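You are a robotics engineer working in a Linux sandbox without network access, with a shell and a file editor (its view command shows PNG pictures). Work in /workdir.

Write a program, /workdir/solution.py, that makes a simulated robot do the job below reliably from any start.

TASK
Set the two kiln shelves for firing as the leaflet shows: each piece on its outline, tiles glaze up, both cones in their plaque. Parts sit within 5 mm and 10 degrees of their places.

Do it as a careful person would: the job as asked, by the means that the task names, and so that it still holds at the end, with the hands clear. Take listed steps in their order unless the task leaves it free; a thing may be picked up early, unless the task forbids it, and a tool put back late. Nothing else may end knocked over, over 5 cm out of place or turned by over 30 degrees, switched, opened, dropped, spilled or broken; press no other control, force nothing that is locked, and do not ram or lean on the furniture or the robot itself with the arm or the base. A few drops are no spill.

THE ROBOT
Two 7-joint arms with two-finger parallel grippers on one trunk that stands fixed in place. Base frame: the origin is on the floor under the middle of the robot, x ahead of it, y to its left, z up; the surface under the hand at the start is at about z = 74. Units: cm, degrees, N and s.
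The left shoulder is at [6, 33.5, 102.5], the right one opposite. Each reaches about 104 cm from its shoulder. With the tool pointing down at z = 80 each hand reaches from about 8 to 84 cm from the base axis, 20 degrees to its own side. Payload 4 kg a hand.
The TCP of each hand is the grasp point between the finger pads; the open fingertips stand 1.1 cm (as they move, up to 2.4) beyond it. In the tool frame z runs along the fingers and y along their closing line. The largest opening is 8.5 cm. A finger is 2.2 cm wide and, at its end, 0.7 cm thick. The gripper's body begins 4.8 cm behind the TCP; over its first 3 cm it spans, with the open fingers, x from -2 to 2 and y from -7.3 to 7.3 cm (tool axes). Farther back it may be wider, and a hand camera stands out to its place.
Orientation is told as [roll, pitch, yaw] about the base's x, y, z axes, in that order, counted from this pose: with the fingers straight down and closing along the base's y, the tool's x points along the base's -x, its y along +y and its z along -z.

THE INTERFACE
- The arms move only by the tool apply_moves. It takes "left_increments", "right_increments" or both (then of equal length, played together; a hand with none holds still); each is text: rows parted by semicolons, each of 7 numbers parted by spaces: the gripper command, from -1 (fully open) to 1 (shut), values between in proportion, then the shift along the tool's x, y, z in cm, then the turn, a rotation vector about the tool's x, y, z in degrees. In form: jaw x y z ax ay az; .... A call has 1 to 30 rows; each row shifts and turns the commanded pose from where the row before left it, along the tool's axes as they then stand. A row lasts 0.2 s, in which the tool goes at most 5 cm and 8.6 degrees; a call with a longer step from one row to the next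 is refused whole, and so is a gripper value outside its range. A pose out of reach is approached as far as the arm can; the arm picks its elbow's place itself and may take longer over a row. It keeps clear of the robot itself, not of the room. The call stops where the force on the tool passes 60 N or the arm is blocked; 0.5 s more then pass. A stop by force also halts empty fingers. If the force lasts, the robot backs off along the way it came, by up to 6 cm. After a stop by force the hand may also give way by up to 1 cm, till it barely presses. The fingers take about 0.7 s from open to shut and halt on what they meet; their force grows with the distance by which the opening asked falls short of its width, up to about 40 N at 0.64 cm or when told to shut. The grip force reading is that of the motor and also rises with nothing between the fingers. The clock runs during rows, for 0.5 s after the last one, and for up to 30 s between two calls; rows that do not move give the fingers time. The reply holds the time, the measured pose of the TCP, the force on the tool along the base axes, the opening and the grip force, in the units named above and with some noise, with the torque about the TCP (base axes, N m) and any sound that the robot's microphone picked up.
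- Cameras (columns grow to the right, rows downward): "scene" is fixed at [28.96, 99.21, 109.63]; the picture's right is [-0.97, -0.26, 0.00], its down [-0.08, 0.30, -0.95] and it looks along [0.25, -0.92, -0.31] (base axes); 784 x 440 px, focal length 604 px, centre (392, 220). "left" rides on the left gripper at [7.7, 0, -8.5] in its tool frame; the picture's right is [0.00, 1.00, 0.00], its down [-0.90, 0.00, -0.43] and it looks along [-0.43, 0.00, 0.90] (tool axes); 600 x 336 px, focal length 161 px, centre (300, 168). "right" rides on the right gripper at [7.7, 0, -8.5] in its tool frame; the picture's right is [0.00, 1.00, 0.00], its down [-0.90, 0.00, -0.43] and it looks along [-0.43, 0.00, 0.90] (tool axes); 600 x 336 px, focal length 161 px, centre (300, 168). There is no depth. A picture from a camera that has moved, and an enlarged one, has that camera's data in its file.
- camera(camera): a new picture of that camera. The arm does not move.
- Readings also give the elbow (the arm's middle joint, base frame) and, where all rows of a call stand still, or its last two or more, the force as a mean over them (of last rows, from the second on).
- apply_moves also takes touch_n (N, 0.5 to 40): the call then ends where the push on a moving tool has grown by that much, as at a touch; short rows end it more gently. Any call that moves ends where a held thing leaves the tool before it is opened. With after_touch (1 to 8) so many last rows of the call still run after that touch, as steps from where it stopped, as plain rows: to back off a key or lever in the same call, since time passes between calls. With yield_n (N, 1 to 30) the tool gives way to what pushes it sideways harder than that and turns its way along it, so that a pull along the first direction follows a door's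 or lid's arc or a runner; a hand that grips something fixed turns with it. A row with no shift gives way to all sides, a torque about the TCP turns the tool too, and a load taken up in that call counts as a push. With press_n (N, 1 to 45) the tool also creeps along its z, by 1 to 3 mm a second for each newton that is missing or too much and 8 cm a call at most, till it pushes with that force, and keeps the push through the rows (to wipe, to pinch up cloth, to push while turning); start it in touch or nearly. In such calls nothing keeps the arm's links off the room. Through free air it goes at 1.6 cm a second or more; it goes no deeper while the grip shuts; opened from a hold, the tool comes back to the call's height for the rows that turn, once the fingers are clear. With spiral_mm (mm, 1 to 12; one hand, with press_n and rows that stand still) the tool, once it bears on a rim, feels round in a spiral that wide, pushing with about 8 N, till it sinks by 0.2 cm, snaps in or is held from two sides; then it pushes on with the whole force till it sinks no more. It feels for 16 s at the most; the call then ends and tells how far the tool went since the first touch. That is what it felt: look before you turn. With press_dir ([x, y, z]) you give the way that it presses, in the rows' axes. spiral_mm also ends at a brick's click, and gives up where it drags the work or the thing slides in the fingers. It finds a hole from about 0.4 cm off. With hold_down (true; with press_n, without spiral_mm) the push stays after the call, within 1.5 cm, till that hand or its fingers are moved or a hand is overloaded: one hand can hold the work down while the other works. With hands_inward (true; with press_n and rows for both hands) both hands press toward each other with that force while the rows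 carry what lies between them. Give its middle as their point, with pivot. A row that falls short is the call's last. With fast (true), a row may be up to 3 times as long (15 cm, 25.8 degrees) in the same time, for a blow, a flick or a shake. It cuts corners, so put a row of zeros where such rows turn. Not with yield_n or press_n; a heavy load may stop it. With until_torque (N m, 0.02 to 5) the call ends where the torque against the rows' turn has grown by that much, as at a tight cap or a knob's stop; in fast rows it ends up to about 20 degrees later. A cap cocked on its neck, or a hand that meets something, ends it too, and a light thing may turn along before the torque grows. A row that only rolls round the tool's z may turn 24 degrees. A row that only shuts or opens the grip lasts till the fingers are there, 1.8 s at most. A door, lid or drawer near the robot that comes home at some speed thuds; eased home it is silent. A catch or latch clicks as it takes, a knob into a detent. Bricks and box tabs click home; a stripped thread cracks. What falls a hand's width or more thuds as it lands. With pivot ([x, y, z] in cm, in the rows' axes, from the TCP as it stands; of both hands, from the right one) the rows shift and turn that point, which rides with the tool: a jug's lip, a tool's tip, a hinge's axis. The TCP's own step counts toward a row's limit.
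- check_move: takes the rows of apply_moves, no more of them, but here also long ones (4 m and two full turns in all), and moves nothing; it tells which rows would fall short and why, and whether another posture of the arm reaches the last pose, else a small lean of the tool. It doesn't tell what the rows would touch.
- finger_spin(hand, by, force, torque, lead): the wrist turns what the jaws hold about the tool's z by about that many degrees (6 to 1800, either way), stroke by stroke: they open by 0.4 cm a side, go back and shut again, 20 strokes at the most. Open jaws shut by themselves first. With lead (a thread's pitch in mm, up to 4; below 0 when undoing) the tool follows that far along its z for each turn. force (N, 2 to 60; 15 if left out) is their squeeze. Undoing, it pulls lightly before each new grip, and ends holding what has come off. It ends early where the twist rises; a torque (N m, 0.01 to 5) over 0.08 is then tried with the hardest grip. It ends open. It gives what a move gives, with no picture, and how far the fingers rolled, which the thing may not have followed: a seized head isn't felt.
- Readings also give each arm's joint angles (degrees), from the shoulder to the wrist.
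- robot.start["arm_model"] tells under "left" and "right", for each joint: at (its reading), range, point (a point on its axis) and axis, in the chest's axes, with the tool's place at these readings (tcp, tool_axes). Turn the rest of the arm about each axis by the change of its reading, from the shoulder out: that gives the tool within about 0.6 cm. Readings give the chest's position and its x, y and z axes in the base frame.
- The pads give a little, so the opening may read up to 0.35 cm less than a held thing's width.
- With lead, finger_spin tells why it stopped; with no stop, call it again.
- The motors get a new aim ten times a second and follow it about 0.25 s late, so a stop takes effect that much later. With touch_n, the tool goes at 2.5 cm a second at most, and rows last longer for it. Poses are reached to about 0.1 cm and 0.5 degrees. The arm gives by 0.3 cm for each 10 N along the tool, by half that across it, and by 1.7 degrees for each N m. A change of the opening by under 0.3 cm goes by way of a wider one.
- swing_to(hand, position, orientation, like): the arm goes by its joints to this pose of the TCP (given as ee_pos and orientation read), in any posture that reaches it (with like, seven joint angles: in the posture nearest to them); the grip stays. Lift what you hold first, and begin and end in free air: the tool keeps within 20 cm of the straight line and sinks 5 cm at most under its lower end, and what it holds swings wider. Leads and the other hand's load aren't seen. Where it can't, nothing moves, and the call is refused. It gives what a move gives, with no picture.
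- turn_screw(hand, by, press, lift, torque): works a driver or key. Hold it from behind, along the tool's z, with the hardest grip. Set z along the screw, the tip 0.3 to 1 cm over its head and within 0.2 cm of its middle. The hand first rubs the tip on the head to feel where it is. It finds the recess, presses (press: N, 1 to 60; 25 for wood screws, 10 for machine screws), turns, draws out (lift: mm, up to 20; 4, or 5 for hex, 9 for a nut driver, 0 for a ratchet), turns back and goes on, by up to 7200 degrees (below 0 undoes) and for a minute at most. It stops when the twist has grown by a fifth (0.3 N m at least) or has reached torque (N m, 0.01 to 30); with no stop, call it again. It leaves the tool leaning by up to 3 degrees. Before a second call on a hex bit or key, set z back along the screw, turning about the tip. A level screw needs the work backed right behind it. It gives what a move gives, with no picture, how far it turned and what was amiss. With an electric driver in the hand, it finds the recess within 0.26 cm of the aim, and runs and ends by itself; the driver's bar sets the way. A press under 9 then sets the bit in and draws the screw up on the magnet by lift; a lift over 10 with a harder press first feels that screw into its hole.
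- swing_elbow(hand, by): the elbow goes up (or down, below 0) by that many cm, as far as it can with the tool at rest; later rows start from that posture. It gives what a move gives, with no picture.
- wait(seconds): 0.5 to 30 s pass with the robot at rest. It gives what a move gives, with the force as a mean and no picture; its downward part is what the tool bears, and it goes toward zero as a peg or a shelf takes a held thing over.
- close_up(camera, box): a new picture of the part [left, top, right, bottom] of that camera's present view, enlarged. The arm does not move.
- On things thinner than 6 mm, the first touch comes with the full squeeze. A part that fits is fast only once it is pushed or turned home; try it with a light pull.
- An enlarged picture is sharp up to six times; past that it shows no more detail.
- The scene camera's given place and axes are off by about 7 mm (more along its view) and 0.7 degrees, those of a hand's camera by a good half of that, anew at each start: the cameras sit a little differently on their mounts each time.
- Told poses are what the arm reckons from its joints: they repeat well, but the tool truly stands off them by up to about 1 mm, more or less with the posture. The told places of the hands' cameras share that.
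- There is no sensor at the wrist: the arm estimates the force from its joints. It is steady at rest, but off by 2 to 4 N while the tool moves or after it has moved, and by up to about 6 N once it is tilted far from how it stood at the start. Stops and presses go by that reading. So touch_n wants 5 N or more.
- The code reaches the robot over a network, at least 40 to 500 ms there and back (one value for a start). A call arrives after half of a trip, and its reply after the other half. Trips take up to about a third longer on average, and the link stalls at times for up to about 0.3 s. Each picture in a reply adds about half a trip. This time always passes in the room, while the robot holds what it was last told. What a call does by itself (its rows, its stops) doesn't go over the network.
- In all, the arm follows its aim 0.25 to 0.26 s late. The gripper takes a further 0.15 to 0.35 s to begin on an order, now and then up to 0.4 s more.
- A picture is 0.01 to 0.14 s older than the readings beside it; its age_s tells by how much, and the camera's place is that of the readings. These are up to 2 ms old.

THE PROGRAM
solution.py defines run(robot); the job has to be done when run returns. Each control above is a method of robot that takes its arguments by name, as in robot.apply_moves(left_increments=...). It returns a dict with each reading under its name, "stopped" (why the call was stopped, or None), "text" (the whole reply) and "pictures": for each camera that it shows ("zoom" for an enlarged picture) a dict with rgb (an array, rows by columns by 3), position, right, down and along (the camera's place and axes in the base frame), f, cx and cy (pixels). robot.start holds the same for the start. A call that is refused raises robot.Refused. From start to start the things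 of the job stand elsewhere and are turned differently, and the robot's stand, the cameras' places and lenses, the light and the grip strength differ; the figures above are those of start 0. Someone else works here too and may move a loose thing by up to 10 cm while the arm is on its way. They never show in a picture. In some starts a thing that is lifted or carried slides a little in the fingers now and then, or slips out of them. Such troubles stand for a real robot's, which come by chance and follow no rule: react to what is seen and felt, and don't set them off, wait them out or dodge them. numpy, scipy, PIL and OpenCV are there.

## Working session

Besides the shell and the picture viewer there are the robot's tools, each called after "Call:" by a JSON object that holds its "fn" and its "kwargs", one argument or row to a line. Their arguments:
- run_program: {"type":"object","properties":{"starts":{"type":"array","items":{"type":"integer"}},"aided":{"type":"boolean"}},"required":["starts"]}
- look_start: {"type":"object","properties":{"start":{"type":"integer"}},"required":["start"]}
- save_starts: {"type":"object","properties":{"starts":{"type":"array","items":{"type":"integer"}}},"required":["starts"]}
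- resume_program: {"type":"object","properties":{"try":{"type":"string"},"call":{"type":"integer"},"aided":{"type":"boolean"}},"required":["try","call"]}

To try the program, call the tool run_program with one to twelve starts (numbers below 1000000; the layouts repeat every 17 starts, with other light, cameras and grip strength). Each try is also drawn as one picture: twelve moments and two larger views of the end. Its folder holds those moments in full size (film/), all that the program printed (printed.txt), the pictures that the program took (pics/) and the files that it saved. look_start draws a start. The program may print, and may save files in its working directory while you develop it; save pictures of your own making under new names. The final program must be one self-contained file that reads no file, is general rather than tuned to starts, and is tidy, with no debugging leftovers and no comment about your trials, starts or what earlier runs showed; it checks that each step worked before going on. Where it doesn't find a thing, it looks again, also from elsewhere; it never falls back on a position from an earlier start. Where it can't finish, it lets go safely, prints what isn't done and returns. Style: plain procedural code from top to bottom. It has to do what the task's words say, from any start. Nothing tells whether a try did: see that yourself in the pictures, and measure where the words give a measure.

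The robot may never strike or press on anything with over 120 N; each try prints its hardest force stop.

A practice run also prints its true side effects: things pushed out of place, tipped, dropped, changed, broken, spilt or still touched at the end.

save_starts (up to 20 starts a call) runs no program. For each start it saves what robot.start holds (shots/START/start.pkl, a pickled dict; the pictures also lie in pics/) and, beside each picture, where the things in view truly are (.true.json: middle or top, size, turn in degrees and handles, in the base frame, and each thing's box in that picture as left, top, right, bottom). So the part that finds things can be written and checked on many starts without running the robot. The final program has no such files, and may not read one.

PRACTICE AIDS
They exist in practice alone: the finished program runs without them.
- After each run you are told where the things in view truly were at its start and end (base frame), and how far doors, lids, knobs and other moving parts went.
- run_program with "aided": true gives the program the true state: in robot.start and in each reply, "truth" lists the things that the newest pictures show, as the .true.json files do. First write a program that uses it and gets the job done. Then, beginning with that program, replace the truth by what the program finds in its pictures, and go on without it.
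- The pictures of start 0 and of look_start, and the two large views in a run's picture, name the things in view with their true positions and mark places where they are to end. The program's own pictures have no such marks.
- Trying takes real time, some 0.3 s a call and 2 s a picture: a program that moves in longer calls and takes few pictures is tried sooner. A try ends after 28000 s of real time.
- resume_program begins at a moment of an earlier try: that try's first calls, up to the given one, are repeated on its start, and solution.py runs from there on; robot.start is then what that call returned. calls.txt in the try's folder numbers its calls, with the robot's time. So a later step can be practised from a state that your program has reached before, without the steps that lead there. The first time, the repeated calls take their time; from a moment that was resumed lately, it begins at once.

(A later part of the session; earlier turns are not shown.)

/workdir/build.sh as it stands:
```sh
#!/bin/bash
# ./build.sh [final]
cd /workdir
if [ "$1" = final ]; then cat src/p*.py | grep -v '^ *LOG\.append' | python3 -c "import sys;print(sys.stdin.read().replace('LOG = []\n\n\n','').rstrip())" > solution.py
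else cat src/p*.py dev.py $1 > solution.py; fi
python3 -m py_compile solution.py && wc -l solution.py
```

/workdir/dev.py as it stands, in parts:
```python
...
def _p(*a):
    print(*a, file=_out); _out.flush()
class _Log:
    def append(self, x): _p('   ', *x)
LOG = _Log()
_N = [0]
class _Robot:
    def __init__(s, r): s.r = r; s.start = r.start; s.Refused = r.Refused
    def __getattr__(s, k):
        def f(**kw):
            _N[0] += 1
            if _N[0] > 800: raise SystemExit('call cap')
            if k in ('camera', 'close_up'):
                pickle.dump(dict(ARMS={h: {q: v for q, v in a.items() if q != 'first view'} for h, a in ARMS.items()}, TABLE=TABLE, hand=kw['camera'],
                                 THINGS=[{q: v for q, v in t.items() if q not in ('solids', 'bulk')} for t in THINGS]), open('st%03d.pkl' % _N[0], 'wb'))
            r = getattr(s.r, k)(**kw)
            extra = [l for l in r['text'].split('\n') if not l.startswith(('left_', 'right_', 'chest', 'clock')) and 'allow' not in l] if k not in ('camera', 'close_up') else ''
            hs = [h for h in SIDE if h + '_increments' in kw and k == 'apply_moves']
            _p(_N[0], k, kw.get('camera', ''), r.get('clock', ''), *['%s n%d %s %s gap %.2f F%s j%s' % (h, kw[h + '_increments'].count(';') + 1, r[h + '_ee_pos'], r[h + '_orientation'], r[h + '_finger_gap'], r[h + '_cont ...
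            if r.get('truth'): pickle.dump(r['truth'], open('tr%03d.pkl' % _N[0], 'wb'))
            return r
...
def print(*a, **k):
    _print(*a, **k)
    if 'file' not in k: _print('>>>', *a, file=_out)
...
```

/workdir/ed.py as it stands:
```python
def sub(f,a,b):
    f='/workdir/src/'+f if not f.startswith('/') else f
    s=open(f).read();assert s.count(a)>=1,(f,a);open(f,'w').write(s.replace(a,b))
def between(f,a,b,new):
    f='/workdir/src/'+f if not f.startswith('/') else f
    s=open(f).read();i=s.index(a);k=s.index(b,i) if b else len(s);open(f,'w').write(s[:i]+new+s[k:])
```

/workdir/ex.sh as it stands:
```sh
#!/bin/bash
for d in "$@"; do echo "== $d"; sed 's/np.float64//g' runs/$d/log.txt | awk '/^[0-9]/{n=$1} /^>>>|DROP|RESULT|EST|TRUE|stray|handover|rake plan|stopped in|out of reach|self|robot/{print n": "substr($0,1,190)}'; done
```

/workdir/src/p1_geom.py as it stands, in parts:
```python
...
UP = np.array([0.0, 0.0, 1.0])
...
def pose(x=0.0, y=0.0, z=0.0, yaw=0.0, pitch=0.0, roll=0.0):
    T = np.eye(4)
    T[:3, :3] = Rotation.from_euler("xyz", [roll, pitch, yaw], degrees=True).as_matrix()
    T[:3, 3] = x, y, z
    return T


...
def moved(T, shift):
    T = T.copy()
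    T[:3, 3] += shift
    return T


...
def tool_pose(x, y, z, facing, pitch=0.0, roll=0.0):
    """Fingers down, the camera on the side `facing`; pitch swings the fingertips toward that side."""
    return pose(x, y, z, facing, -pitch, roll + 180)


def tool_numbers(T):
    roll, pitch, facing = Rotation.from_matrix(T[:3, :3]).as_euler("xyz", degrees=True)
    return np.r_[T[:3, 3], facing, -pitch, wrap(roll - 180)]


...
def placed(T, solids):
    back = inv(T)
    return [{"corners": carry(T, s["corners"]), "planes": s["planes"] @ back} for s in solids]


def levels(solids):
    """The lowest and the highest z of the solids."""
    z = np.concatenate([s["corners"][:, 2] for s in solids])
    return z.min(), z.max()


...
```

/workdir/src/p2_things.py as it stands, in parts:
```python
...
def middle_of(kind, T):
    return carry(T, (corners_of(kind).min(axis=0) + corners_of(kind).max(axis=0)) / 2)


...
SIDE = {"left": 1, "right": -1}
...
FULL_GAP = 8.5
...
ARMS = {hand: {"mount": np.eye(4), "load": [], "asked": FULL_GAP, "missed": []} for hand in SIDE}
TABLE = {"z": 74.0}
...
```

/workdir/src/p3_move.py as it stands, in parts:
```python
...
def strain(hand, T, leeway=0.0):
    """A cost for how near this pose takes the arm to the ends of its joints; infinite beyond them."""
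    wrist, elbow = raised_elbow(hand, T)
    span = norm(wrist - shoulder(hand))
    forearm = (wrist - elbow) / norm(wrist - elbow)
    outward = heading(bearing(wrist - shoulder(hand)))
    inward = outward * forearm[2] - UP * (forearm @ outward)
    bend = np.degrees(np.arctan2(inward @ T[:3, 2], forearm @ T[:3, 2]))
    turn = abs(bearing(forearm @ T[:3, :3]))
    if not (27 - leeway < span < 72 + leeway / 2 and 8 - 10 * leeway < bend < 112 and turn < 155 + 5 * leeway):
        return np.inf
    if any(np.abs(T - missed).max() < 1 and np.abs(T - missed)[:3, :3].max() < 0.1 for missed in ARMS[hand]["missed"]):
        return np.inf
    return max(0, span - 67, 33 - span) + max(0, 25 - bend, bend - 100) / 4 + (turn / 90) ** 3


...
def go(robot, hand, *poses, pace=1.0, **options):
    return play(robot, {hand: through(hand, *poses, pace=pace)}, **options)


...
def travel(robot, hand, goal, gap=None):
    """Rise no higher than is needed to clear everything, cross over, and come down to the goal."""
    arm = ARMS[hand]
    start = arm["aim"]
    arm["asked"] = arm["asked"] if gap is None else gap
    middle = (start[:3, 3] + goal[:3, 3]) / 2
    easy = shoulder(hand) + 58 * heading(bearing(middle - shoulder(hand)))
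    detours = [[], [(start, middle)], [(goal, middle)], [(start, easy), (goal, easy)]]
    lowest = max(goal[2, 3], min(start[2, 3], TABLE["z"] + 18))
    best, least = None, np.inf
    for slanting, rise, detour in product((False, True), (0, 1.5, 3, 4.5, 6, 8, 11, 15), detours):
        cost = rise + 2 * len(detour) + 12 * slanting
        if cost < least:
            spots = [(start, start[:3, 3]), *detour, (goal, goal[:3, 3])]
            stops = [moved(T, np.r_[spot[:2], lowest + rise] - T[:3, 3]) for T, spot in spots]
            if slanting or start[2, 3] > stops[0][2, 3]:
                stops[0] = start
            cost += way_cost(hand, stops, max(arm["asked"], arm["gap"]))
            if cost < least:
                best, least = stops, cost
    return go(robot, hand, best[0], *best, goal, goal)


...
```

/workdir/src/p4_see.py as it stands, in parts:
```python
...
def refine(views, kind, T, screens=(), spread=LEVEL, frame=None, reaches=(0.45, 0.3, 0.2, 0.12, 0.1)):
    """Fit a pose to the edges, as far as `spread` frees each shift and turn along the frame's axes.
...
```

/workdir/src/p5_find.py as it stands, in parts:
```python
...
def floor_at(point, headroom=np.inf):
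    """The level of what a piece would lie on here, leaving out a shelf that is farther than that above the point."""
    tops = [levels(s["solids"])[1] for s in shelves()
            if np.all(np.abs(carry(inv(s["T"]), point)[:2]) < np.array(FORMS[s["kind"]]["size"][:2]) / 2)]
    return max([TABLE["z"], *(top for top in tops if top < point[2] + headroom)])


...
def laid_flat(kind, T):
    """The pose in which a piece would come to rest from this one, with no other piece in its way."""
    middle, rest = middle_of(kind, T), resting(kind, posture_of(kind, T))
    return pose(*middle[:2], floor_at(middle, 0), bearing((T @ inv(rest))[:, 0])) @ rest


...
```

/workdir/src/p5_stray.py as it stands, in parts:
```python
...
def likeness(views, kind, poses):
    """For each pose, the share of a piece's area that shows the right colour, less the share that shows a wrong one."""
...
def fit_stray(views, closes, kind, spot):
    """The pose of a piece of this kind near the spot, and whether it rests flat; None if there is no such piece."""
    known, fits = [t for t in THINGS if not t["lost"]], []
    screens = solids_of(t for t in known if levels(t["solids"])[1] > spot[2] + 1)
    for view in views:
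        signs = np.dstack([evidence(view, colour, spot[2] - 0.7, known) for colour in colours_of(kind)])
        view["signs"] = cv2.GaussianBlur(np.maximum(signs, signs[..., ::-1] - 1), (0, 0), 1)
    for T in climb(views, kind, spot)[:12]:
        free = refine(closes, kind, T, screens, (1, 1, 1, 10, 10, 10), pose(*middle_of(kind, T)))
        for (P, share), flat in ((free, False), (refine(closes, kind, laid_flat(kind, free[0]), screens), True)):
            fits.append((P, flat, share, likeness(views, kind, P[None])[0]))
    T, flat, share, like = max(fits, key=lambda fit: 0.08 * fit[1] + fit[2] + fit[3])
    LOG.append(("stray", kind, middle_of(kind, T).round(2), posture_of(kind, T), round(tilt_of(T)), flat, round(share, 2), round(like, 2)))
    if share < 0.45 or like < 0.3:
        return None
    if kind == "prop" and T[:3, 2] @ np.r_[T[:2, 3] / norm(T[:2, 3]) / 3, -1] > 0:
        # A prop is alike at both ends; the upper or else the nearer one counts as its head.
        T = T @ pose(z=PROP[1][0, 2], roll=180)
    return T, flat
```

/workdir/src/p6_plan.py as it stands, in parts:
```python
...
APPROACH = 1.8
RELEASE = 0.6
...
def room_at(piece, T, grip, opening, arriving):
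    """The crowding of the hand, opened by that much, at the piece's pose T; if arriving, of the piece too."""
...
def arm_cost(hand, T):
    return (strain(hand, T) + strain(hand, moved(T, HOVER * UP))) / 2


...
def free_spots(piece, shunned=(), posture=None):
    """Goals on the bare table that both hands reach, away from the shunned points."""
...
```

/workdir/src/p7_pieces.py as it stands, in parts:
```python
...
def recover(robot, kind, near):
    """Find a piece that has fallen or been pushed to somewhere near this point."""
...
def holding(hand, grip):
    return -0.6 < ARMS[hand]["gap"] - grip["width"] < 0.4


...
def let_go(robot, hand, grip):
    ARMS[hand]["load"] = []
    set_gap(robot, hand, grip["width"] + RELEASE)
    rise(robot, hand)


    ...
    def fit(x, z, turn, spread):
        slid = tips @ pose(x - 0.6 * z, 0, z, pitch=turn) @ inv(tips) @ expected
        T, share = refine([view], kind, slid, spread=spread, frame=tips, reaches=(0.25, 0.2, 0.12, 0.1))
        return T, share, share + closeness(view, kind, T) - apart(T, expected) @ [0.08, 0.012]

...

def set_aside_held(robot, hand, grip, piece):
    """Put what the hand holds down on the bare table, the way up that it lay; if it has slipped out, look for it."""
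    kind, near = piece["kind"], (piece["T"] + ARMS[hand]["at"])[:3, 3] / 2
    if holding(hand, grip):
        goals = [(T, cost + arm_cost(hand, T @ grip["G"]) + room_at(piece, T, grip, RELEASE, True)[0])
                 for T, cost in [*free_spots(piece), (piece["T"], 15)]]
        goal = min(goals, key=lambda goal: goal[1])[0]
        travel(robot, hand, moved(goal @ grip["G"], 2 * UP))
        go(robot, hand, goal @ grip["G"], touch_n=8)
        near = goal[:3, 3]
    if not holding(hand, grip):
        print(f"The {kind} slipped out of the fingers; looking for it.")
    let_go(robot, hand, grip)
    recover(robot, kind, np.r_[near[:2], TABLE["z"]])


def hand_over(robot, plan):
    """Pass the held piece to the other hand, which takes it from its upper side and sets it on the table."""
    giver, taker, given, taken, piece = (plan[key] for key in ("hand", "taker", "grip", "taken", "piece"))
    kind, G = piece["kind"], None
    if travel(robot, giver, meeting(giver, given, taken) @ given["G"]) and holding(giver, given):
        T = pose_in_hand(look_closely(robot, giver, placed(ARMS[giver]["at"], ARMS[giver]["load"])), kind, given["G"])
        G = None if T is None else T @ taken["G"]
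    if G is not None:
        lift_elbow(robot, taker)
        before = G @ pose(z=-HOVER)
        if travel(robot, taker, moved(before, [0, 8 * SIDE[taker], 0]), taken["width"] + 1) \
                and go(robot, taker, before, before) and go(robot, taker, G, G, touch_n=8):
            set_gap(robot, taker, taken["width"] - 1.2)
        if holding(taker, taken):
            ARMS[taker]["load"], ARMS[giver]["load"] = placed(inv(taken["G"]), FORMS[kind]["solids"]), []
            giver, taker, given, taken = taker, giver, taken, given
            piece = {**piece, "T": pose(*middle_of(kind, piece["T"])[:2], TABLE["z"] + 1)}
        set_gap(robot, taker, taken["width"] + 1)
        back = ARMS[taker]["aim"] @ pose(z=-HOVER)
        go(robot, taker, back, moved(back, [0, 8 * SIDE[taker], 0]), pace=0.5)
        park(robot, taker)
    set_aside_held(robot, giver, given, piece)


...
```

```bash
cd /workdir; python3 - <<'EOF'
from ed import *
sub('p3_move.py','''    if not (27 - leeway < span < 72 + leeway / 2 and 8 - 10 * leeway < bend < 112 and turn < 155 + 5 * leeway):
        return np.inf
''','''    trunk = np.hypot(wrist[0] - 6, max(0, SIDE[hand] * wrist[1] - 5, -SIDE[hand] * wrist[1] - 40))
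    if not (27 - leeway < span < 72 + leeway / 2 and 8 - 10 * leeway < bend < 112 and turn < 155 + 5 * leeway
            and trunk > 17 - 2 * leeway):
        return np.inf
''')
sub('p3_move.py','''    return max(0, span - 67, 33 - span) + max''','''    return max(0, span - 67, 33 - span, 22 - trunk) + max''')
sub('p3_move.py','''    detours = [[], [(start, middle)], [(goal, middle)], [(start, easy), (goal, easy)]]
''','''    plumb = [tool_pose(*tool_numbers(T)[:4]) for T in (start, goal)]
    detours = [[], [(start, middle)], [(goal, middle)], [(start, easy), (goal, easy)], [(T, middle) for T in plumb]]
''')
between('p7_pieces.py','def set_aside_held(','def hand_over(','''def set_aside_held(robot, hand, grip, piece):
    """Put what the hand holds down on the bare table, the way up that it lay; if it has slipped out, look for it."""
    arm, kind, G = ARMS[hand], piece["kind"], grip["G"]
    goals = [(T, cost + arm_cost(hand, T @ G) + room_at(piece, T, grip, RELEASE, True)[0])
             for T, cost in [*free_spots(piece), (piece["T"], 15)]]
    for goal, _ in sorted(goals, key=lambda goal: goal[1])[:6]:
        if not holding(hand, grip) or travel(robot, hand, moved(goal @ G, APPROACH * UP)):
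            break
    near = arm["at"][:3, 3]
    if holding(hand, grip):
        drop = levels(placed(arm["at"], arm["load"]))[0] - floor_at(near)
        go(robot, hand, moved(arm["aim"], -drop * UP), pace=0.2, touch_n=8)
    else:
        print(f"The {kind} slipped out of the fingers; looking for it.")
        near = (near + piece["T"][:3, 3]) / 2
    let_go(robot, hand, grip)
    recover(robot, kind, np.r_[near[:2], TABLE["z"]])


''')
sub('p5_stray.py','''        free = refine(closes, kind, T, screens, (1, 1, 1, 10, 10, 10), pose(*middle_of(kind, T)))
        for (P, share), flat in ((free, False), (refine(closes, kind, laid_flat(kind, free[0]), screens), True)):
            fits.append((P, flat, share, likeness(views, kind, P[None])[0]))
    T, flat, share, like = max(fits, key=lambda fit: 0.08 * fit[1] + fit[2] + fit[3])
''','''        fits.append((*refine(closes, kind, T, screens, (1, 1, 1, 10, 10, 10), pose(*middle_of(kind, T))), False))
        for turned in [fits[-1][0] @ pose(yaw=yaw) for yaw in ((0, 90, 180, 270) if kind == "cone" else [0])]:
            fits.append((*refine(closes, kind, laid_flat(kind, turned), screens), True))
    likes = likeness(views, kind, np.array([fit[0] for fit in fits]))
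    (T, share, flat), like = max(zip(fits, likes), key=lambda pair: pair[0][1] + 0.08 * pair[0][2] + pair[1])
''')
sub('/workdir/dev.py','> 800:','> _CAP:')
sub('/workdir/dev.py','_N = [0]\n','''_N = [0]
_CAP = 900
_INJECT = 0
import os
_RNG = np.random.default_rng(int(os.getcwd().split('start')[-1]) if 'start' in os.getcwd() else 0)
def _inject(kw):
    for h in SIDE:
        rows = kw.get(h + '_increments', '').split(';')
        if ARMS[h]['load'] and len(rows) > 9 and 'touch_n' not in kw and ARMS[h]['aim'][2, 3] < 82 and _RNG.random() < _INJECT:
            k = _RNG.integers(2, min(10, len(rows) - 6)); jaw = max(-1, 1 - 2 * (ARMS[h]['gap'] + 1.0) / FULL_GAP)
            for i in range(k, k + 4): rows[i] = ' '.join(['%.3f' % jaw] + rows[i].split()[1:])
            kw[h + '_increments'] = ';'.join(rows); _p('INJECTED DROP at row', k, 'of', len(rows))
''')
sub('/workdir/dev.py',"            r = getattr(s.r, k)(**kw)\n","            if k == 'apply_moves': _inject(kw)\n            r = getattr(s.r, k)(**kw)\n")
EOF
printf '\n_INJECT = 0.25\n_CAP = 1100\n' > x3.py; ./build.sh x3.py
```

```text
2032 solution.py
```

Call:
{"fn": "run_program", "kwargs": {
  "starts": [8,9,10,11,12,13,14,15],
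  "aided": true
}}

```text
start 8: the program ran to its end; ended at 1532 s after 648 calls; force stops 0; side effects: none; picture: runs/032_start8/film.png
truly, at the start (base frame, cm): bottom shelf middle [60.0, -15.3, 75.1], turned -90.0 degrees; upper shelf middle [56.6, 17.2, 78.2], turned -96.0 degrees; small hexagon middle [81.1, -45.8, 74.5], turned -44.0 degrees; small hexagon middle [39.9, -16.0, 74.5], turned 63.0 degrees; small hexagon middle [55.7, -54.3, 74.5], turned -111.0 degrees; small hexagon middle [38.4, -25.0, 74.5], turned 107.0 degrees; small hexagon middle [53.6, -44.7, 74.5], turned 65.0 degrees; small hexagon middle [33.8, -40.3, 74.5], turned 137.0 degrees; small hexagon middle [79.8, -34.3, 74.5], turned -40.0 degrees; small hexagon middle [75.3, -24.0, 74.5], turned -93.0 degrees; shelf prop middle [74.8, -15.2, 76.5], turned -60.0 degrees; shelf prop middle [84.3, -26.6, 76.5], turned 160.0 degrees; shelf prop middle [69.1, 29.2, 76.5], turned -57.0 degrees; shelf prop middle [70.8, 7.8, 76.5], turned -74.0 degrees; small oblong middle [66.8, 16.5, 74.5], turned -82.0 degrees; short liner middle [89.6, 30.0, 74.5], turned -85.0 degrees
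truly, at the end (base frame, cm): bottom shelf middle [60.0, -15.3, 75.1], turned -90.0 degrees; upper shelf middle [60.0, -15.4, 82.0], turned -89.0 degrees; small hexagon middle [60.0, -21.1, 76.7], turned 31.0 degrees; small hexagon middle [59.9, -9.4, 76.7], turned -150.0 degrees; small hexagon middle [53.4, -21.1, 76.7], turned 150.0 degrees; small hexagon middle [66.6, -9.5, 76.7], turned -30.0 degrees; small hexagon middle [53.2, -9.6, 76.7], turned -150.0 degrees; shelf prop middle [54.2, -3.5, 78.7], turned -89.0 degrees; shelf prop middle [54.4, -27.2, 78.7], turned -90.0 degrees; shelf prop middle [65.7, -3.5, 78.7], turned -90.0 degrees; small oblong middle [66.8, 16.5, 74.5], turned -82.0 degrees; short liner middle [89.6, 30.0, 74.5], turned -85.0 degrees; witness cone middle [41.6, 43.7, 77.1], turned 152.0 degrees; small oblong middle [39.6, 16.4, 74.5], turned -12.0 degrees; short liner middle [79.0, 36.0, 74.5], turned -61.0 degrees; witness cone middle [71.7, 44.7, 77.1], turned -89.0 degrees
The prop slipped out of the fingers; looking for it.
The plaque slipped out of the fingers; looking for it.
The plaque slipped out of the fingers; looking for it.
Not done. Not in place: plaque, liner, liner, oblong, oblong, cone, cone.

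start 9: the program ran to its end; ended at 556 s after 351 calls; force stops 0; side effects: none; picture: runs/032_start9/film.png
truly, at the start (base frame, cm): bottom shelf middle [56.7, -8.7, 75.1], turned -89.0 degrees; upper shelf middle [53.8, 25.8, 78.2], turned -97.0 degrees; small hexagon middle [54.3, -29.3, 74.5], turned -42.0 degrees; small hexagon middle [44.7, -33.0, 74.5], turned -1.0 degrees; small hexagon middle [65.1, -29.8, 74.5], turned -146.0 degrees; small hexagon middle [37.0, -15.7, 74.5], turned 173.0 degrees; small hexagon middle [53.3, -43.5, 74.5], turned 101.0 degrees; small hexagon middle [64.4, -48.3, 74.5], turned -73.0 degrees; small hexagon middle [90.5, -24.1, 74.5], turned -32.0 degrees; small hexagon middle [75.0, -26.5, 74.5], turned -132.0 degrees; shelf prop middle [74.0, -38.8, 76.5], turned -174.0 degrees; shelf prop middle [71.5, -0.9, 76.5], turned 142.0 degrees; shelf prop middle [75.4, 5.4, 76.5], turned 94.0 degrees; shelf prop middle [68.5, 14.3, 76.5], turned 35.0 degrees; small oblong middle [36.3, 24.4, 74.5], turned -9.0 degrees; short liner middle [71.5, 25.8, 74.5], turned 71.0 degrees
truly, at the end (base frame, cm): bottom shelf middle [56.7, -8.7, 75.1], turned -89.0 degrees; upper shelf middle [53.8, 25.8, 78.2], turned -97.0 degrees; small hexagon middle [53.4, -8.9, 76.7], turned 31.0 degrees; small hexagon middle [56.7, -2.8, 76.7], turned 91.0 degrees; small hexagon middle [60.1, -8.6, 76.7], turned -89.0 degrees; small hexagon middle [56.9, -14.5, 76.7], turned -149.0 degrees; small hexagon middle [50.0, -3.1, 76.7], turned 91.0 degrees; small hexagon middle [63.3, -2.8, 76.7], turned -29.0 degrees; small hexagon middle [63.5, -14.4, 76.7], turned -89.0 degrees; small hexagon middle [50.1, -14.7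, 76.7], turned -89.0 degrees; shelf prop middle [62.1, 3.2, 78.7], turned -178.0 degrees; shelf prop middle [69.9, -0.1, 76.5], turned 146.0 degrees; shelf prop middle [51.4, -20.6, 78.7], turned 1.0 degrees; shelf prop middle [51.1, 3.1, 78.7], turned 90.0 degrees; small oblong middle [36.3, 24.4, 74.5], turned -9.0 degrees; short liner middle [71.5, 25.8, 74.5], turned 71.0 degrees
The hexagon slipped out of the fingers; looking for it.
The hexagon slipped out of the fingers; looking for it.
The prop slipped out of the fingers; looking for it.
The prop slipped out of the fingers; looking for it.
Not done. Not in place: prop, upper shelf, plaque, liner, liner, oblong, oblong, cone, cone.

start 10: the program ran to its end; ended at 685 s after 408 calls; force stops 0; side effects: none; picture: runs/032_start10/film.png
truly, at the start (base frame, cm): bottom shelf middle [48.0, -12.5, 75.1], turned 172.0 degrees; upper shelf middle [60.0, 28.9, 78.2], turned -91.0 degrees; small hexagon middle [75.2, -30.4, 74.5], turned 87.0 degrees; small hexagon middle [39.2, -43.1, 74.5], turned -122.0 degrees; small hexagon middle [58.9, -37.4, 74.5], turned -70.0 degrees; small hexagon middle [40.0, -32.6, 74.5], turned 126.0 degrees; small hexagon middle [83.3, -39.1, 74.5], turned 70.0 degrees; small hexagon middle [63.5, -50.5, 74.5], turned -128.0 degrees; small hexagon middle [48.1, -41.5, 74.5], turned -95.0 degrees; small hexagon middle [72.3, -7.3, 74.5], turned -102.0 degrees; shelf prop middle [81.9, -21.4, 76.5], turned -77.0 degrees; shelf prop middle [68.3, -22.3, 76.5], turned -39.0 degrees; shelf prop middle [49.0, 10.8, 76.5], turned 8.0 degrees; shelf prop middle [75.6, 29.9, 76.5], turned -90.0 degrees; small oblong middle [68.8, 12.8, 74.5], turned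 -113.0 degrees; short liner middle [76.3, 20.5, 74.5], turned -87.0 degrees
truly, at the end (base frame, cm): bottom shelf middle [48.0, -12.5, 75.1], turned 172.0 degrees; upper shelf middle [60.0, 28.9, 78.2], turned -91.0 degrees; small hexagon middle [52.8, -19.8, 76.7], turned -7.0 degrees; small hexagon middle [41.4, -18.2, 76.7], turned -68.0 degrees; small hexagon middle [47.4, -15.6, 76.7], turned -7.0 degrees; small hexagon middle [42.3, -11.6, 76.7], turned 113.0 degrees; small hexagon middle [54.6, -6.7, 76.7], turned 112.0 degrees; small hexagon middle [53.8, -13.2, 76.7], turned -128.0 degrees; small hexagon middle [48.4, -9.1, 76.7], turned 52.0 degrees; small hexagon middle [43.2, -5.0, 76.7], turned -8.0 degrees; shelf prop middle [59.0, -19.6, 78.7], turned -8.0 degrees; shelf prop middle [37.0, -5.2, 78.7], turned -8.0 degrees; shelf prop middle [35.6, -16.4, 78.7], turned -8.0 degrees; shelf prop middle [50.7, -16.4, 78.8], turned -15.0 degrees; small oblong middle [68.8, 12.8, 74.5], turned -113.0 degrees; short liner middle [76.3, 20.5, 74.5], turned -87.0 degrees
The hexagon slipped out of the fingers; looking for it.
The hexagon slipped out of the fingers; looking for it.
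The hexagon slipped out of the fingers; looking for it.
The prop slipped out of the fingers; looking for it.
The prop slipped out of the fingers; looking for it.
The prop slipped out of the fingers; looking for it.
Not done. Not in place: prop, upper shelf, plaque, liner, liner, oblong, oblong, cone, cone.

start 11: the program crashed; ended at 3104 s after 1100 calls; force stops 0; side effects: none; picture: runs/032_start11/film.png
truly, at the start (base frame, cm): bottom shelf middle [58.3, -15.0, 75.1], turned -90.0 degrees; upper shelf middle [55.6, 23.8, 78.2], turned -89.0 degrees; small hexagon middle [68.1, -52.1, 74.5], turned -2.0 degrees; small hexagon middle [53.6, -37.5, 74.5], turned -18.0 degrees; small hexagon middle [82.0, -30.7, 74.5], turned -4.0 degrees; small hexagon middle [46.5, -50.7, 74.5], turned 41.0 degrees; small hexagon middle [41.0, -35.7, 74.5], turned -114.0 degrees; small hexagon middle [56.0, -56.4, 74.5], turned -128.0 degrees; small hexagon middle [68.0, -42.5, 74.5], turned -65.0 degrees; small hexagon middle [91.6, -34.9, 74.5], turned 10.0 degrees; shelf prop middle [43.6, -2.0, 76.5], turned -1.0 degrees; shelf prop middle [75.5, -21.2, 76.5], turned 148.0 degrees; shelf prop middle [78.0, 24.7, 76.5], turned 165.0 degrees; shelf prop middle [53.4, 3.7, 76.5], turned 154.0 degrees; small oblong middle [67.5, 17.3, 74.5], turned 165.0 degrees; short liner middle [69.6, 7.0, 74.5], turned 16.0 degrees
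truly, at the end (base frame, cm): bottom shelf middle [58.3, -15.0, 75.1], turned -90.0 degrees; upper shelf middle [58.4, -15.1, 82.0], turned -90.0 degrees; small hexagon middle [51.8, -9.3, 76.7], turned -30.0 degrees; small hexagon middle [51.6, -20.8, 76.7], turned 30.0 degrees; small hexagon middle [58.3, -20.7, 76.7], turned 150.0 degrees; shelf prop middle [52.8, -26.8, 78.7], turned 180.0 degrees; shelf prop middle [64.0, -26.9, 78.7], turned 90.0 degrees; small oblong middle [67.5, 17.3, 74.5], turned 165.0 degrees; short liner middle [69.6, 7.0, 74.5], turned 16.0 degrees; witness cone middle [60.6, 45.5, 77.1], turned -49.0 degrees; small oblong middle [33.0, 25.3, 74.5], turned -87.0 degrees; short liner middle [73.6, 37.2, 74.5], turned 89.0 degrees; witness cone middle [71.9, 50.4, 77.1], turned -17.0 degrees; cone plaque middle [64.0, 27.4, 74.6], turned -172.0 degrees; wooden rest middle [55.6, 23.8, 75.7], turned -89.0 degrees; insulator bead middle [50.8, -80.0, 75.0], turned -93.0 degrees
The hexagon slipped out of the fingers; looking for it.
The hexagon slipped out of the fingers; looking for it.
The hexagon slipped out of the fingers; looking for it.
The hexagon slipped out of the fingers; looking for it.
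The hexagon slipped out of the fingers; looking for it.
The hexagon slipped out of the fingers; looking for it.
The plaque slipped out of the fingers; looking for it.
call cap

start 12: the program ran to its end; ended at 958 s after 576 calls; force stops 0; side effects: none; picture: runs/032_start12/film.png
truly, at the start (base frame, cm): bottom shelf middle [50.6, -25.4, 75.1], turned 30.0 degrees; upper shelf middle [51.1, 12.6, 78.2], turned -90.0 degrees; small hexagon middle [60.8, -52.9, 74.5], turned 47.0 degrees; small hexagon middle [87.9, -42.6, 74.5], turned 163.0 degrees; small hexagon middle [74.6, -53.2, 74.5], turned -129.0 degrees; small hexagon middle [45.4, -58.5, 74.5], turned -179.0 degrees; small hexagon middle [57.1, -64.9, 74.5], turned 16.0 degrees; small hexagon middle [43.1, -48.9, 74.5], turned -9.0 degrees; small hexagon middle [69.1, -64.5, 74.5], turned -1.0 degrees; small hexagon middle [76.2, -41.1, 74.5], turned 0.0 degrees; shelf prop middle [89.8, -31.4, 76.5], turned -85.0 degrees; shelf prop middle [62.1, 18.7, 76.5], turned 145.0 degrees; shelf prop middle [72.4, -12.5, 76.5], turned 6.0 degrees; shelf prop middle [63.6, -1.1, 76.5], turned 13.0 degrees; small oblong middle [85.1, 26.5, 74.5], turned 70.0 degrees; short liner middle [70.2, 6.9, 74.5], turned -38.0 degrees
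truly, at the end (base frame, cm): bottom shelf middle [50.6, -25.4, 75.1], turned 30.0 degrees; upper shelf middle [50.5, -25.5, 82.0], turned -150.0 degrees; small hexagon middle [52.2, -28.3, 76.7], turned 30.0 degrees; small hexagon middle [48.8, -34.1, 76.7], turned 30.0 degrees; small hexagon middle [58.9, -28.4, 76.7], turned -150.0 degrees; small hexagon middle [55.6, -22.5, 76.7], turned -90.0 degrees; small hexagon middle [42.2, -22.4, 76.7], turned -30.0 degrees; small hexagon middle [52.2, -16.7, 76.7], turned 90.0 degrees; shelf prop middle [43.1, -36.0, 78.7], turned -150.0 degrees; shelf prop middle [37.6, -26.4, 78.7], turned -151.0 degrees; shelf prop middle [63.5, -24.5, 78.7], turned 30.0 degrees; small oblong middle [41.3, -26.5, 83.3], turned -151.0 degrees; short liner middle [55.7, -17.7, 83.3], turned 29.0 degrees; witness cone middle [49.4, -23.2, 86.4], turned 29.0 degrees; small oblong middle [59.4, -24.6, 83.3], turned -151.0 degrees; short liner middle [45.2, -33.3, 83.3], turned -150.0 degrees
The hexagon slipped out of the fingers; looking for it.
The hexagon slipped out of the fingers; looking for it.
The hexagon slipped out of the fingers; looking for it.
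The hexagon slipped out of the fingers; looking for it.
The hexagon slipped out of the fingers; looking for it.
The liner slipped out of the fingers; looking for it.
The oblong slipped out of the fingers; looking for it.
Both shelves are set.

start 13: the program ran to its end; ended at 867 s after 486 calls; force stops 0; side effects: none; picture: runs/032_start13/film.png
truly, at the start (base frame, cm): bottom shelf middle [58.3, -5.0, 75.1], turned -90.0 degrees; upper shelf middle [55.2, 31.9, 78.2], turned -88.0 degrees; small hexagon middle [35.8, -7.9, 74.5], turned 44.0 degrees; small hexagon middle [61.3, -24.3, 74.5], turned 0.0 degrees; small hexagon middle [75.7, -37.6, 74.5], turned -39.0 degrees; small hexagon middle [45.4, -31.8, 74.5], turned 150.0 degrees; small hexagon middle [69.7, -26.2, 74.5], turned -114.0 degrees; small hexagon middle [84.6, -21.0, 74.5], turned 89.0 degrees; small hexagon middle [51.2, -44.2, 74.5], turned -37.0 degrees; small hexagon middle [75.5, -17.2, 74.5], turned -80.0 degrees; shelf prop middle [76.8, -4.1, 76.5], turned 106.0 degrees; shelf prop middle [75.9, 3.3, 76.5], turned -85.0 degrees; shelf prop middle [74.9, 41.6, 76.5], turned 142.0 degrees; shelf prop middle [56.8, 14.4, 76.5], turned 102.0 degrees; small oblong middle [40.4, 22.6, 74.5], turned -110.0 degrees; short liner middle [87.5, 38.8, 74.5], turned 124.0 degrees
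truly, at the end (base frame, cm): bottom shelf middle [58.3, -5.0, 75.1], turned -90.0 degrees; upper shelf middle [58.4, -4.9, 82.0], turned -90.0 degrees; small hexagon middle [51.6, -10.8, 76.7], turned -30.0 degrees; small hexagon middle [65.1, -10.7, 76.7], turned 30.0 degrees; small hexagon middle [51.7, 0.8, 76.7], turned -29.0 degrees; small hexagon middle [65.0, 0.8, 76.7], turned -90.0 degrees; shelf prop middle [52.7, -16.8, 78.7], turned 90.0 degrees; shelf prop middle [52.7, 6.7, 78.7], turned -180.0 degrees; small oblong middle [54.8, -13.2, 83.3], turned -90.0 degrees; short liner middle [62.5, -13.3, 83.3], turned 90.0 degrees; witness cone middle [61.0, -4.9, 86.4], turned 92.0 degrees; small oblong middle [61.8, 3.4, 83.3], turned -90.0 degrees; short liner middle [54.1, 3.4, 83.3], turned 91.0 degrees; witness cone middle [55.6, -4.9, 86.4], turned 91.0 degrees; cone plaque middle [58.3, -4.9, 83.4], turned 91.0 degrees; insulator bead middle [50.8, -70.0, 75.0], turned -93.0 degrees
The hexagon slipped out of the fingers; looking for it.
The hexagon slipped out of the fingers; looking for it.
The liner slipped out of the fingers; looking for it.
The cone slipped out of the fingers; looking for it.
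The cone slipped out of the fingers; looking for it.
Both shelves are set.

start 14: the program ran to its end; ended at 1626 s after 887 calls; force stops 0; side effects: none; picture: runs/032_start14/film.png
truly, at the start (base frame, cm): bottom shelf middle [57.3, -16.6, 75.1], turned -91.0 degrees; upper shelf middle [58.8, 23.8, 78.2], turned -87.0 degrees; small hexagon middle [38.7, -22.7, 74.5], turned -68.0 degrees; small hexagon middle [32.6, -33.3, 74.5], turned 57.0 degrees; small hexagon middle [88.1, -30.8, 74.5], turned 95.0 degrees; small hexagon middle [45.7, -42.8, 74.5], turned -9.0 degrees; small hexagon middle [52.8, -54.9, 74.5], turned -173.0 degrees; small hexagon middle [78.6, -46.7, 74.5], turned -74.0 degrees; small hexagon middle [75.2, -29.2, 74.5], turned -108.0 degrees; small hexagon middle [56.6, -36.8, 74.5], turned -13.0 degrees; shelf prop middle [67.5, -43.8, 76.5], turned 4.0 degrees; shelf prop middle [39.6, -6.7, 76.5], turned 15.0 degrees; shelf prop middle [75.3, -19.7, 76.5], turned -3.0 degrees; shelf prop middle [72.7, -5.3, 76.5], turned 134.0 degrees; small oblong middle [64.5, 5.6, 74.5], turned -96.0 degrees; short liner middle [72.7, 18.6, 74.5], turned -97.0 degrees
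truly, at the end (base frame, cm): bottom shelf middle [57.3, -16.6, 75.1], turned -91.0 degrees; upper shelf middle [57.3, -16.6, 82.0], turned -91.0 degrees; small hexagon middle [57.4, -10.8, 76.7], turned 29.0 degrees; small hexagon middle [50.6, -22.1, 76.7], turned 89.0 degrees; small hexagon middle [57.2, -22.4, 76.7], turned -31.0 degrees; small hexagon middle [50.8, -10.6, 76.7], turned -151.0 degrees; small hexagon middle [53.9, -16.5, 76.7], turned -31.0 degrees; shelf prop middle [51.5, -28.3, 78.7], turned -1.0 degrees; shelf prop middle [51.9, -4.7, 78.7], turned -1.0 degrees; shelf prop middle [62.8, -28.5, 78.7], turned 0.0 degrees; small oblong middle [61.0, -8.3, 83.3], turned -90.0 degrees; short liner middle [61.5, -24.9, 83.3], turned -90.0 degrees; witness cone middle [60.0, -16.4, 86.4], turned 90.0 degrees; small oblong middle [53.6, -24.8, 83.3], turned 89.0 degrees; short liner middle [53.2, -8.2, 83.3], turned 90.0 degrees; witness cone middle [34.0, 3.0, 77.1], turned 150.0 degrees
The oblong slipped out of the fingers; looking for it.
The cone slipped out of the fingers; looking for it.
Not done. Not in place: cone.

start 15: the program ran to its end; ended at 1092 s after 525 calls; force stops 0; side effects: none; picture: runs/032_start15/film.png
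truly, at the start (base frame, cm): bottom shelf middle [58.3, -25.0, 75.1], turned -90.0 degrees; upper shelf middle [51.7, 13.5, 78.2], turned -75.0 degrees; small hexagon middle [36.7, -26.5, 74.5], turned -44.0 degrees; small hexagon middle [59.9, -54.9, 74.5], turned -75.0 degrees; small hexagon middle [60.4, -46.2, 74.5], turned -73.0 degrees; small hexagon middle [44.4, -64.3, 74.5], turned 164.0 degrees; small hexagon middle [36.2, -40.8, 74.5], turned 57.0 degrees; small hexagon middle [50.4, -48.4, 74.5], turned -166.0 degrees; small hexagon middle [73.6, -42.0, 74.5], turned -86.0 degrees; small hexagon middle [89.4, -43.0, 74.5], turned -61.0 degrees; shelf prop middle [35.5, -13.2, 76.5], turned -108.0 degrees; shelf prop middle [60.1, -5.6, 76.5], turned -125.0 degrees; shelf prop middle [73.3, -10.2, 76.5], turned -109.0 degrees; shelf prop middle [73.2, 28.5, 76.5], turned 54.0 degrees; small oblong middle [68.7, 3.4, 74.5], turned 31.0 degrees; short liner middle [70.5, 15.8, 74.5], turned -136.0 degrees
truly, at the end (base frame, cm): bottom shelf middle [58.3, -25.0, 75.1], turned -90.0 degrees; upper shelf middle [58.4, -24.9, 82.0], turned -90.0 degrees; small hexagon middle [51.6, -19.2, 76.7], turned -90.0 degrees; small hexagon middle [51.7, -30.8, 76.7], turned 90.0 degrees; small hexagon middle [65.1, -19.2, 76.7], turned -30.0 degrees; small hexagon middle [65.1, -30.7, 76.7], turned 30.0 degrees; shelf prop middle [52.7, -13.1, 78.7], turned -180.0 degrees; shelf prop middle [52.9, -36.7, 78.7], turned -90.0 degrees; shelf prop middle [64.0, -36.7, 78.7], turned -90.0 degrees; small oblong middle [62.2, -16.7, 83.3], turned 89.0 degrees; short liner middle [54.2, -16.4, 83.3], turned 90.0 degrees; witness cone middle [55.8, -24.9, 86.4],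 turned -89.0 degrees; small oblong middle [54.7, -33.1, 83.3], turned 90.0 degrees; short liner middle [62.6, -33.3, 83.3], turned 90.0 degrees; witness cone middle [61.4, -24.9, 86.4], turned -90.0 degrees; cone plaque middle [58.6, -24.9, 83.4], turned -90.0 degrees
The hexagon slipped out of the fingers; looking for it.
The hexagon was not where the fingers closed; looking again.
The hexagon slipped out of the fingers; looking for it.
The plaque slipped out of the fingers; looking for it.
The plaque slipped out of the fingers; looking for it.
Both shelves are set.
```

```bash
cd /workdir; sed -i 's/DROP|RESULT/INJECTED|RESULT/; s/|self|robot//' ex.sh; ./ex.sh 032_start{8,9,10} | cut -c1-170 | head -120
```

```text
== 032_start8
104: 104 apply_moves  222.7 right n5 [52.91, -9.42, 78.94] [-0.1, 10.0, 149.9] gap 5.08 F[0.2, 2.2, 3.5] j[42, 44, 16, 96, -5, 37, -57] stopped in row 5 (right hand): the
161: 161 apply_moves  326.8 right n5 [53.94, -3.48, 82.41] [0.2, 12.6, -179.9] gap 2.79 F[-1.1, 1.1, 2.3] j[40, 41, 6, 92, 5, 37, -39] stopped in row 2 (right hand): the 
202: INJECTED DROP at row 6 of 16
203: >>> The prop slipped out of the fingers; looking for it.
228:   rake plan 0.82s ('right', [83.6, -27.6, 78.4, 56.0, 45.0, 0.0], [-7.0, 0.0, 0.0], (4.2), 1.7999999999999998, (11.7), [])
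231:   rake plan 0.89s ('right', [83.6, -27.6, 78.4, 56.3, 45.0, 0.0], [-7.0, 0.0, 0.0], (4.2), 1.7999999999999998, (11.6), [])
249:     stray prop [ 77.23 -26.59  76.48] upside down 180 True 0.97 0.46
302: INJECTED DROP at row 5 of 18
303: >>> The plaque slipped out of the fingers; looking for it.
316:     stray plaque [57.04 24.46 78.1 ] upright 0 False 0.82 0.33
335: INJECTED DROP at row 5 of 23
336: >>> The plaque slipped out of the fingers; looking for it.
349:     stray plaque [33.57 -9.33 74.56] upside down 180 True 0.84 0.93
349:   handover plan 0.28s right [-2.9, 0.0, -1.6, 180.0, 32.0, -180.0] [0.8, 0.0, 2.6, 0.0, 45.0, 0.0] 31.2 []
349:   handover plan 0.28s right [-2.9, 0.0, -1.6, 180.0, 32.0, -180.0] [0.8, 0.0, 2.6, 0.0, 45.0, 0.0] 31.2 []
352:   handover plan 0.28s right [-2.9, 0.0, -1.6, 180.0, 32.0, -180.0] [0.8, 0.0, 2.6, 0.0, 45.0, 0.0] 31.2 []
384:     stray plaque [ 34.17 -20.85  74.56] upside down 180 True 0.96 0.93
384:   handover plan 0.35s left [3.2, 0.0, -1.4, 180.0, -45.0, -180.0] [-1.1, -0.0, 2.7, 180.0, 32.0, 0.0] 29.3 []
384:   handover plan 0.34s left [3.2, 0.0, -1.4, 180.0, -45.0, -180.0] [-1.1, -0.0, 2.7, 180.0, 32.0, 0.0] 29.3 []
388:   handover plan 0.41s left [3.2, 0.0, -1.4, 180.0, -45.0, -180.0] [-1.1, -0.0, 2.7, 180.0, 32.0, 0.0] 29.3 []
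417:     stray plaque [34.01 -9.09 74.56] upside down 180 True 0.89 0.94
417:   handover plan 0.29s right [-2.9, 0.0, -1.6, 180.0, 32.0, -180.0] [0.8, 0.0, 2.6, 0.0, 45.0, 0.0] 31.2 []
417:   handover plan 0.28s right [-2.9, 0.0, -1.6, 180.0, 32.0, -180.0] [0.8, 0.0, 2.6, 0.0, 45.0, 0.0] 31.2 []
420:   handover plan 0.29s right [-2.9, 0.0, -1.6, 180.0, 32.0, -180.0] [0.8, 0.0, 2.6, 0.0, 45.0, 0.0] 31.2 []
452:     stray plaque [ 34.18 -20.88  74.56] upside down 180 True 0.99 0.92
452:   handover plan 0.39s left [3.2, 0.0, -1.4, 180.0, -45.0, -180.0] [-1.1, -0.0, 2.7, 180.0, 32.0, 0.0] 29.3 []
452:   handover plan 0.41s left [3.2, 0.0, -1.4, 180.0, -45.0, -180.0] [-1.1, -0.0, 2.7, 180.0, 32.0, 0.0] 29.3 []
456:   handover plan 0.36s left [3.2, 0.0, -1.4, 180.0, -45.0, -180.0] [-1.1, -0.0, 2.7, 180.0, 32.0, 0.0] 29.3 []
485:     stray plaque [33.95 -9.05 74.64] upside down 179 False 0.89 0.92
485:   handover plan 0.29s right [-2.9, 0.0, -1.6, 180.0, 32.0, -180.0] [0.8, 0.0, 2.6, 0.0, 45.0, 0.0] 31.2 []
485:   handover plan 0.27s right [-2.9, 0.0, -1.6, 180.0, 32.0, -180.0] [0.8, 0.0, 2.6, 0.0, 45.0, 0.0] 31.2 []
488:   handover plan 0.28s right [-2.9, 0.0, -1.6, 180.0, 32.0, -180.0] [0.8, 0.0, 2.6, 0.0, 45.0, 0.0] 31.2 []
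520:     stray plaque [ 33.9  -20.99  74.56] upside down 180 True 0.99 0.93
520:   handover plan 0.41s left [3.2, 0.0, -1.4, 180.0, -45.0, -180.0] [-1.1, -0.0, 2.7, 180.0, 32.0, 0.0] 29.3 []
520:   handover plan 0.41s left [3.2, 0.0, -1.4, 180.0, -45.0, -180.0] [-1.1, -0.0, 2.7, 180.0, 32.0, 0.0] 29.3 []
524:   handover plan 0.48s left [3.2, 0.0, -1.4, 180.0, -45.0, -180.0] [-1.1, -0.0, 2.7, 180.0, 32.0, 0.0] 29.3 []
553:     stray plaque [34.   -9.04 74.56] upside down 180 True 0.94 0.93
553:   handover plan 0.32s right [-2.9, 0.0, -1.6, 180.0, 32.0, -180.0] [0.8, 0.0, 2.6, 0.0, 45.0, 0.0] 31.2 []
553:   handover plan 0.36s right [-2.9, 0.0, -1.6, 180.0, 32.0, -180.0] [0.8, 0.0, 2.6, 0.0, 45.0, 0.0] 31.2 []
556:   handover plan 0.33s right [-2.9, 0.0, -1.6, 180.0, 32.0, -180.0] [0.8, 0.0, 2.6, 0.0, 45.0, 0.0] 31.2 []
588:     stray plaque [ 34.02 -20.92  74.56] upright 0 True 0.47 0.94
622:     stray plaque [ 34.02 -20.91  74.56] upright 0 True 0.48 0.93
648: >>> Not done. Not in place: plaque, liner, liner, oblong, oblong, cone, cone.
== 032_start9
72: 72 apply_moves  126.0 right n11 [44.71, -10.68, 81.72] [0.2, 0.2, -112.0] gap 3.88 F[-0.3, -1.2, 0.2] j[29, 35, -2, 105, 2, 40, 37] stopped in row 7 (right hand): the
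72: >>> The hexagon slipped out of the fingers; looking for it.
85:     stray hexagon [ 36.89 -15.58  74.44] upright 0 True 0.98 0.91
160: INJECTED DROP at row 5 of 12
161: >>> The hexagon slipped out of the fingers; looking for it.
175:     stray hexagon [ 74.92 -18.54  74.44] upright 0 True 0.88 0.94
210: INJECTED DROP at row 3 of 11
211: >>> The prop slipped out of the fingers; looking for it.
225:     stray prop [69.89 -0.12 76.45] upside down 180 True 0.9 0.37
230: INJECTED DROP at row 3 of 15
231: >>> The prop slipped out of the fingers; looking for it.
244:     stray prop [ 72.64 -32.92  76.45] upside down 180 True 0.95 0.37
273:   rake plan 0.30s None
292:   rake plan 0.31s None
312:   rake plan 0.33s None
330:   rake plan 0.30s None
350:   rake plan 0.31s None
351: >>> Not done. Not in place: prop, upper shelf, plaque, liner, liner, oblong, oblong, cone, cone.
== 032_start10
56: INJECTED DROP at row 8 of 17
57: >>> The hexagon slipped out of the fingers; looking for it.
70:     stray hexagon [ 48.87 -25.48  75.65] upright 31 False 0.92 0.71
75: INJECTED DROP at row 8 of 22
76: >>> The hexagon slipped out of the fingers; looking for it.
99: INJECTED DROP at row 2 of 10
100: >>> The hexagon slipped out of the fingers; looking for it.
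113:     stray hexagon [ 40.05 -32.69  74.46] upright 0 True 0.96 0.94
165: 165 apply_moves  273.5 right n5 [43.37, -5.43, 78.83] [0.0, 12.1, -67.7] gap 5.08 F[-0.9, -0.7, 0.6] j[12, 43, -24, 104, 8, 34, 76] stopped in row 5 (right hand): th
250: INJECTED DROP at row 6 of 14
251: >>> The prop slipped out of the fingers; looking for it.
265:     stray prop [74.81  0.29 75.29] back up 90 True 0.94 0.64
286: INJECTED DROP at row 3 of 13
287: >>> The prop slipped out of the fingers; looking for it.
303:     stray prop [ 38.   -29.39  76.47] upright 0 True 0.96 0.4
308: INJECTED DROP at row 5 of 12
309: >>> The prop slipped out of the fingers; looking for it.
408: >>> Not done. Not in place: prop, upper shelf, plaque, liner, liner, oblong, oblong, cone, cone.
```

```bash
cd /workdir; tail -qn1 runs/032_start*/log.txt; ./ex.sh 032_start{11,12,13,14,15} | grep -v "handover plan" | cut -c1-150 | awk '{c[$2$3$4]++; if ($2!="stray" && $2!="rake" || c[$2$3$4]<4) print}' | head -100
```

```text
real 707.3384146690369 cpu 45.824701574
real 2981.708017349243 cpu 304.127200101
real 1053.6996810436249 cpu 84.072610991
real 923.6921949386597 cpu 60.637171161
real 1768.6260418891907 cpu 137.102496153
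real 1161.3137085437775 cpu 72.612523605
real 1604.8746752738953 cpu 101.985501695
real 615.871408700943 cpu 43.861332836
== 032_start11
43: INJECTED DROP at row 4 of 11
44: >>> The hexagon slipped out of the fingers; looking for it.
84: INJECTED DROP at row 5 of 17
85: >>> The hexagon slipped out of the fingers; looking for it.
98:     stray hexagon [ 45.43 -28.69  75.66] upright 31 False 0.85 0.74
105: INJECTED DROP at row 5 of 18
106: >>> The hexagon slipped out of the fingers; looking for it.
121:     stray hexagon [ 42.08 -25.55  74.39] upright 0 True 0.91 0.93
126: INJECTED DROP at row 9 of 19
127: >>> The hexagon slipped out of the fingers; looking for it.
136: INJECTED DROP at row 4 of 11
137: >>> The hexagon slipped out of the fingers; looking for it.
236: INJECTED DROP at row 5 of 12
237: >>> The hexagon slipped out of the fingers; looking for it.
251:     stray hexagon [ 78.64 -28.38  74.39] upright 0 True 0.86 0.95
375: INJECTED DROP at row 4 of 19
376: >>> The plaque slipped out of the fingers; looking for it.
390:     stray plaque [63.81 27.42 74.59] upside down 179 False 0.88 0.94
== 032_start12
71: INJECTED DROP at row 3 of 17
72: >>> The hexagon slipped out of the fingers; looking for it.
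104: INJECTED DROP at row 3 of 15
105: >>> The hexagon slipped out of the fingers; looking for it.
137: INJECTED DROP at row 3 of 17
138: >>> The hexagon slipped out of the fingers; looking for it.
170: INJECTED DROP at row 4 of 11
171: >>> The hexagon slipped out of the fingers; looking for it.
217: INJECTED DROP at row 7 of 15
218: >>> The hexagon slipped out of the fingers; looking for it.
291:   rake plan 0.41s ('right', [88.9, -31.8, 78.6, 21.7, 32.0, 0.0], [-6.1, -3.5, 0.0], (4.2), 1.7999999999999998, (10.4), [])
295:   rake plan 0.46s ('right', [88.9, -31.8, 78.6, 19.3, 32.0, 0.0], [-6.1, -3.5, 0.0], (4.2), 1.7999999999999998, (10.0), [])
312:     stray prop [ 83.76 -34.93  76.49] upright 0 True 0.95 0.41
395: INJECTED DROP at row 4 of 29
396: >>> The liner slipped out of the fingers; looking for it.
409:     stray liner [72.68 17.89 74.48] upside down 180 True 0.84 0.88
441:     stray liner [34.04 17.97 74.48] upright 0 True 0.87 0.75
456:   rake plan 0.40s ('left', [85.0, 26.6, 78.1, -30.0, 30.0, 0.0], [-7.0, 0.0, 0.0], 0.3, None, (9.6), [])
460:   rake plan 0.43s ('left', [84.9, 26.6, 78.1, -30.0, 30.0, 0.0], [-7.0, 0.0, 0.0], 0.3, None, (9.6), [])
463: 463 apply_moves  754.9 left n3 [85.03, 26.61, 77.67] [-0.3, 30.3, 149.8] gap 0.27 F[1.5, 0.2, -1.7] j[0, 65, 4, 55, -31, 37, 52] stopped in row 3
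465: 465 apply_moves  758.6 left n3 [78.24, 26.72, 80.09] [-0.2, 30.7, 150.1] gap 0.19 F[2.3, -0.8, 0.3] j[-3, 55, -2, 75, -32, 27, 57] stopped in row
476:     stray oblong [79.13 26.47 74.48] upright 0 True 0.94 0.98
511: INJECTED DROP at row 8 of 29
512: >>> The oblong slipped out of the fingers; looking for it.
525:     stray oblong [67.65 18.37 74.48] upright 0 True 0.88 0.97
576: >>> Both shelves are set.
== 032_start13
128: INJECTED DROP at row 5 of 13
129: >>> The hexagon slipped out of the fingers; looking for it.
161: INJECTED DROP at row 5 of 12
162: >>> The hexagon slipped out of the fingers; looking for it.
323: INJECTED DROP at row 7 of 26
324: >>> The liner slipped out of the fingers; looking for it.
339:     stray liner [75.18 29.47 74.44] upright 0 True 0.9 0.82
388: INJECTED DROP at row 4 of 14
389: >>> The cone slipped out of the fingers; looking for it.
402:     stray cone [57.37 13.47 75.01] left up 90 True 0.97 0.62
435: INJECTED DROP at row 4 of 16
436: >>> The cone slipped out of the fingers; looking for it.
449:     stray cone [47.95 32.88 75.01] right up 90 True 0.89 0.65
486: >>> Both shelves are set.
== 032_start14
303: INJECTED DROP at row 2 of 20
304: >>> The oblong slipped out of the fingers; looking for it.
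317:     stray oblong [77.91 35.83 74.54] upright 0 True 0.81 0.98
365: INJECTED DROP at row 7 of 26
366: >>> The cone slipped out of the fingers; looking for it.
379:     stray cone [38.92 -1.71 74.98] upside down 180 True 0.86 0.52
887: >>> Not done. Not in place: cone.
== 032_start15
85: INJECTED DROP at row 5 of 19
86: >>> The hexagon slipped out of the fingers; looking for it.
104: >>> The hexagon was not where the fingers closed; looking again.
122: INJECTED DROP at row 6 of 22
123: >>> The hexagon slipped out of the fingers; looking for it.
259: 259 apply_moves  486.1 right n5 [64.01, -35.52, 81.14] [-0.3, 44.8, 89.8] gap 2.80 F[-1.2, -1.2, 1.5] j[48, 82, 80, 70, -35, 70, -80] stopped in 
306: INJECTED DROP at row 9 of 30
308: >>> The plaque slipped out of the fingers; looking for it.
322:     stray plaque [59.96 -4.07 74.59] upside down 180 True 0.93 0.89
355:     stray plaque [ 34.15 -20.93  74.59] upside down 180 True 0.87 0.91
361: INJECTED DROP at row 9 of 30
363: >>> The plaque slipped out of the fingers; looking for it.
378:     stray plaque [ 39.6  -14.71  74.59] upside down 180 True 0.82 0.93
411:     stray plaque [ 34.09 -20.95  74.59] upright 0 True 0.87 0.93
525: >>> Both shelves are set.
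```

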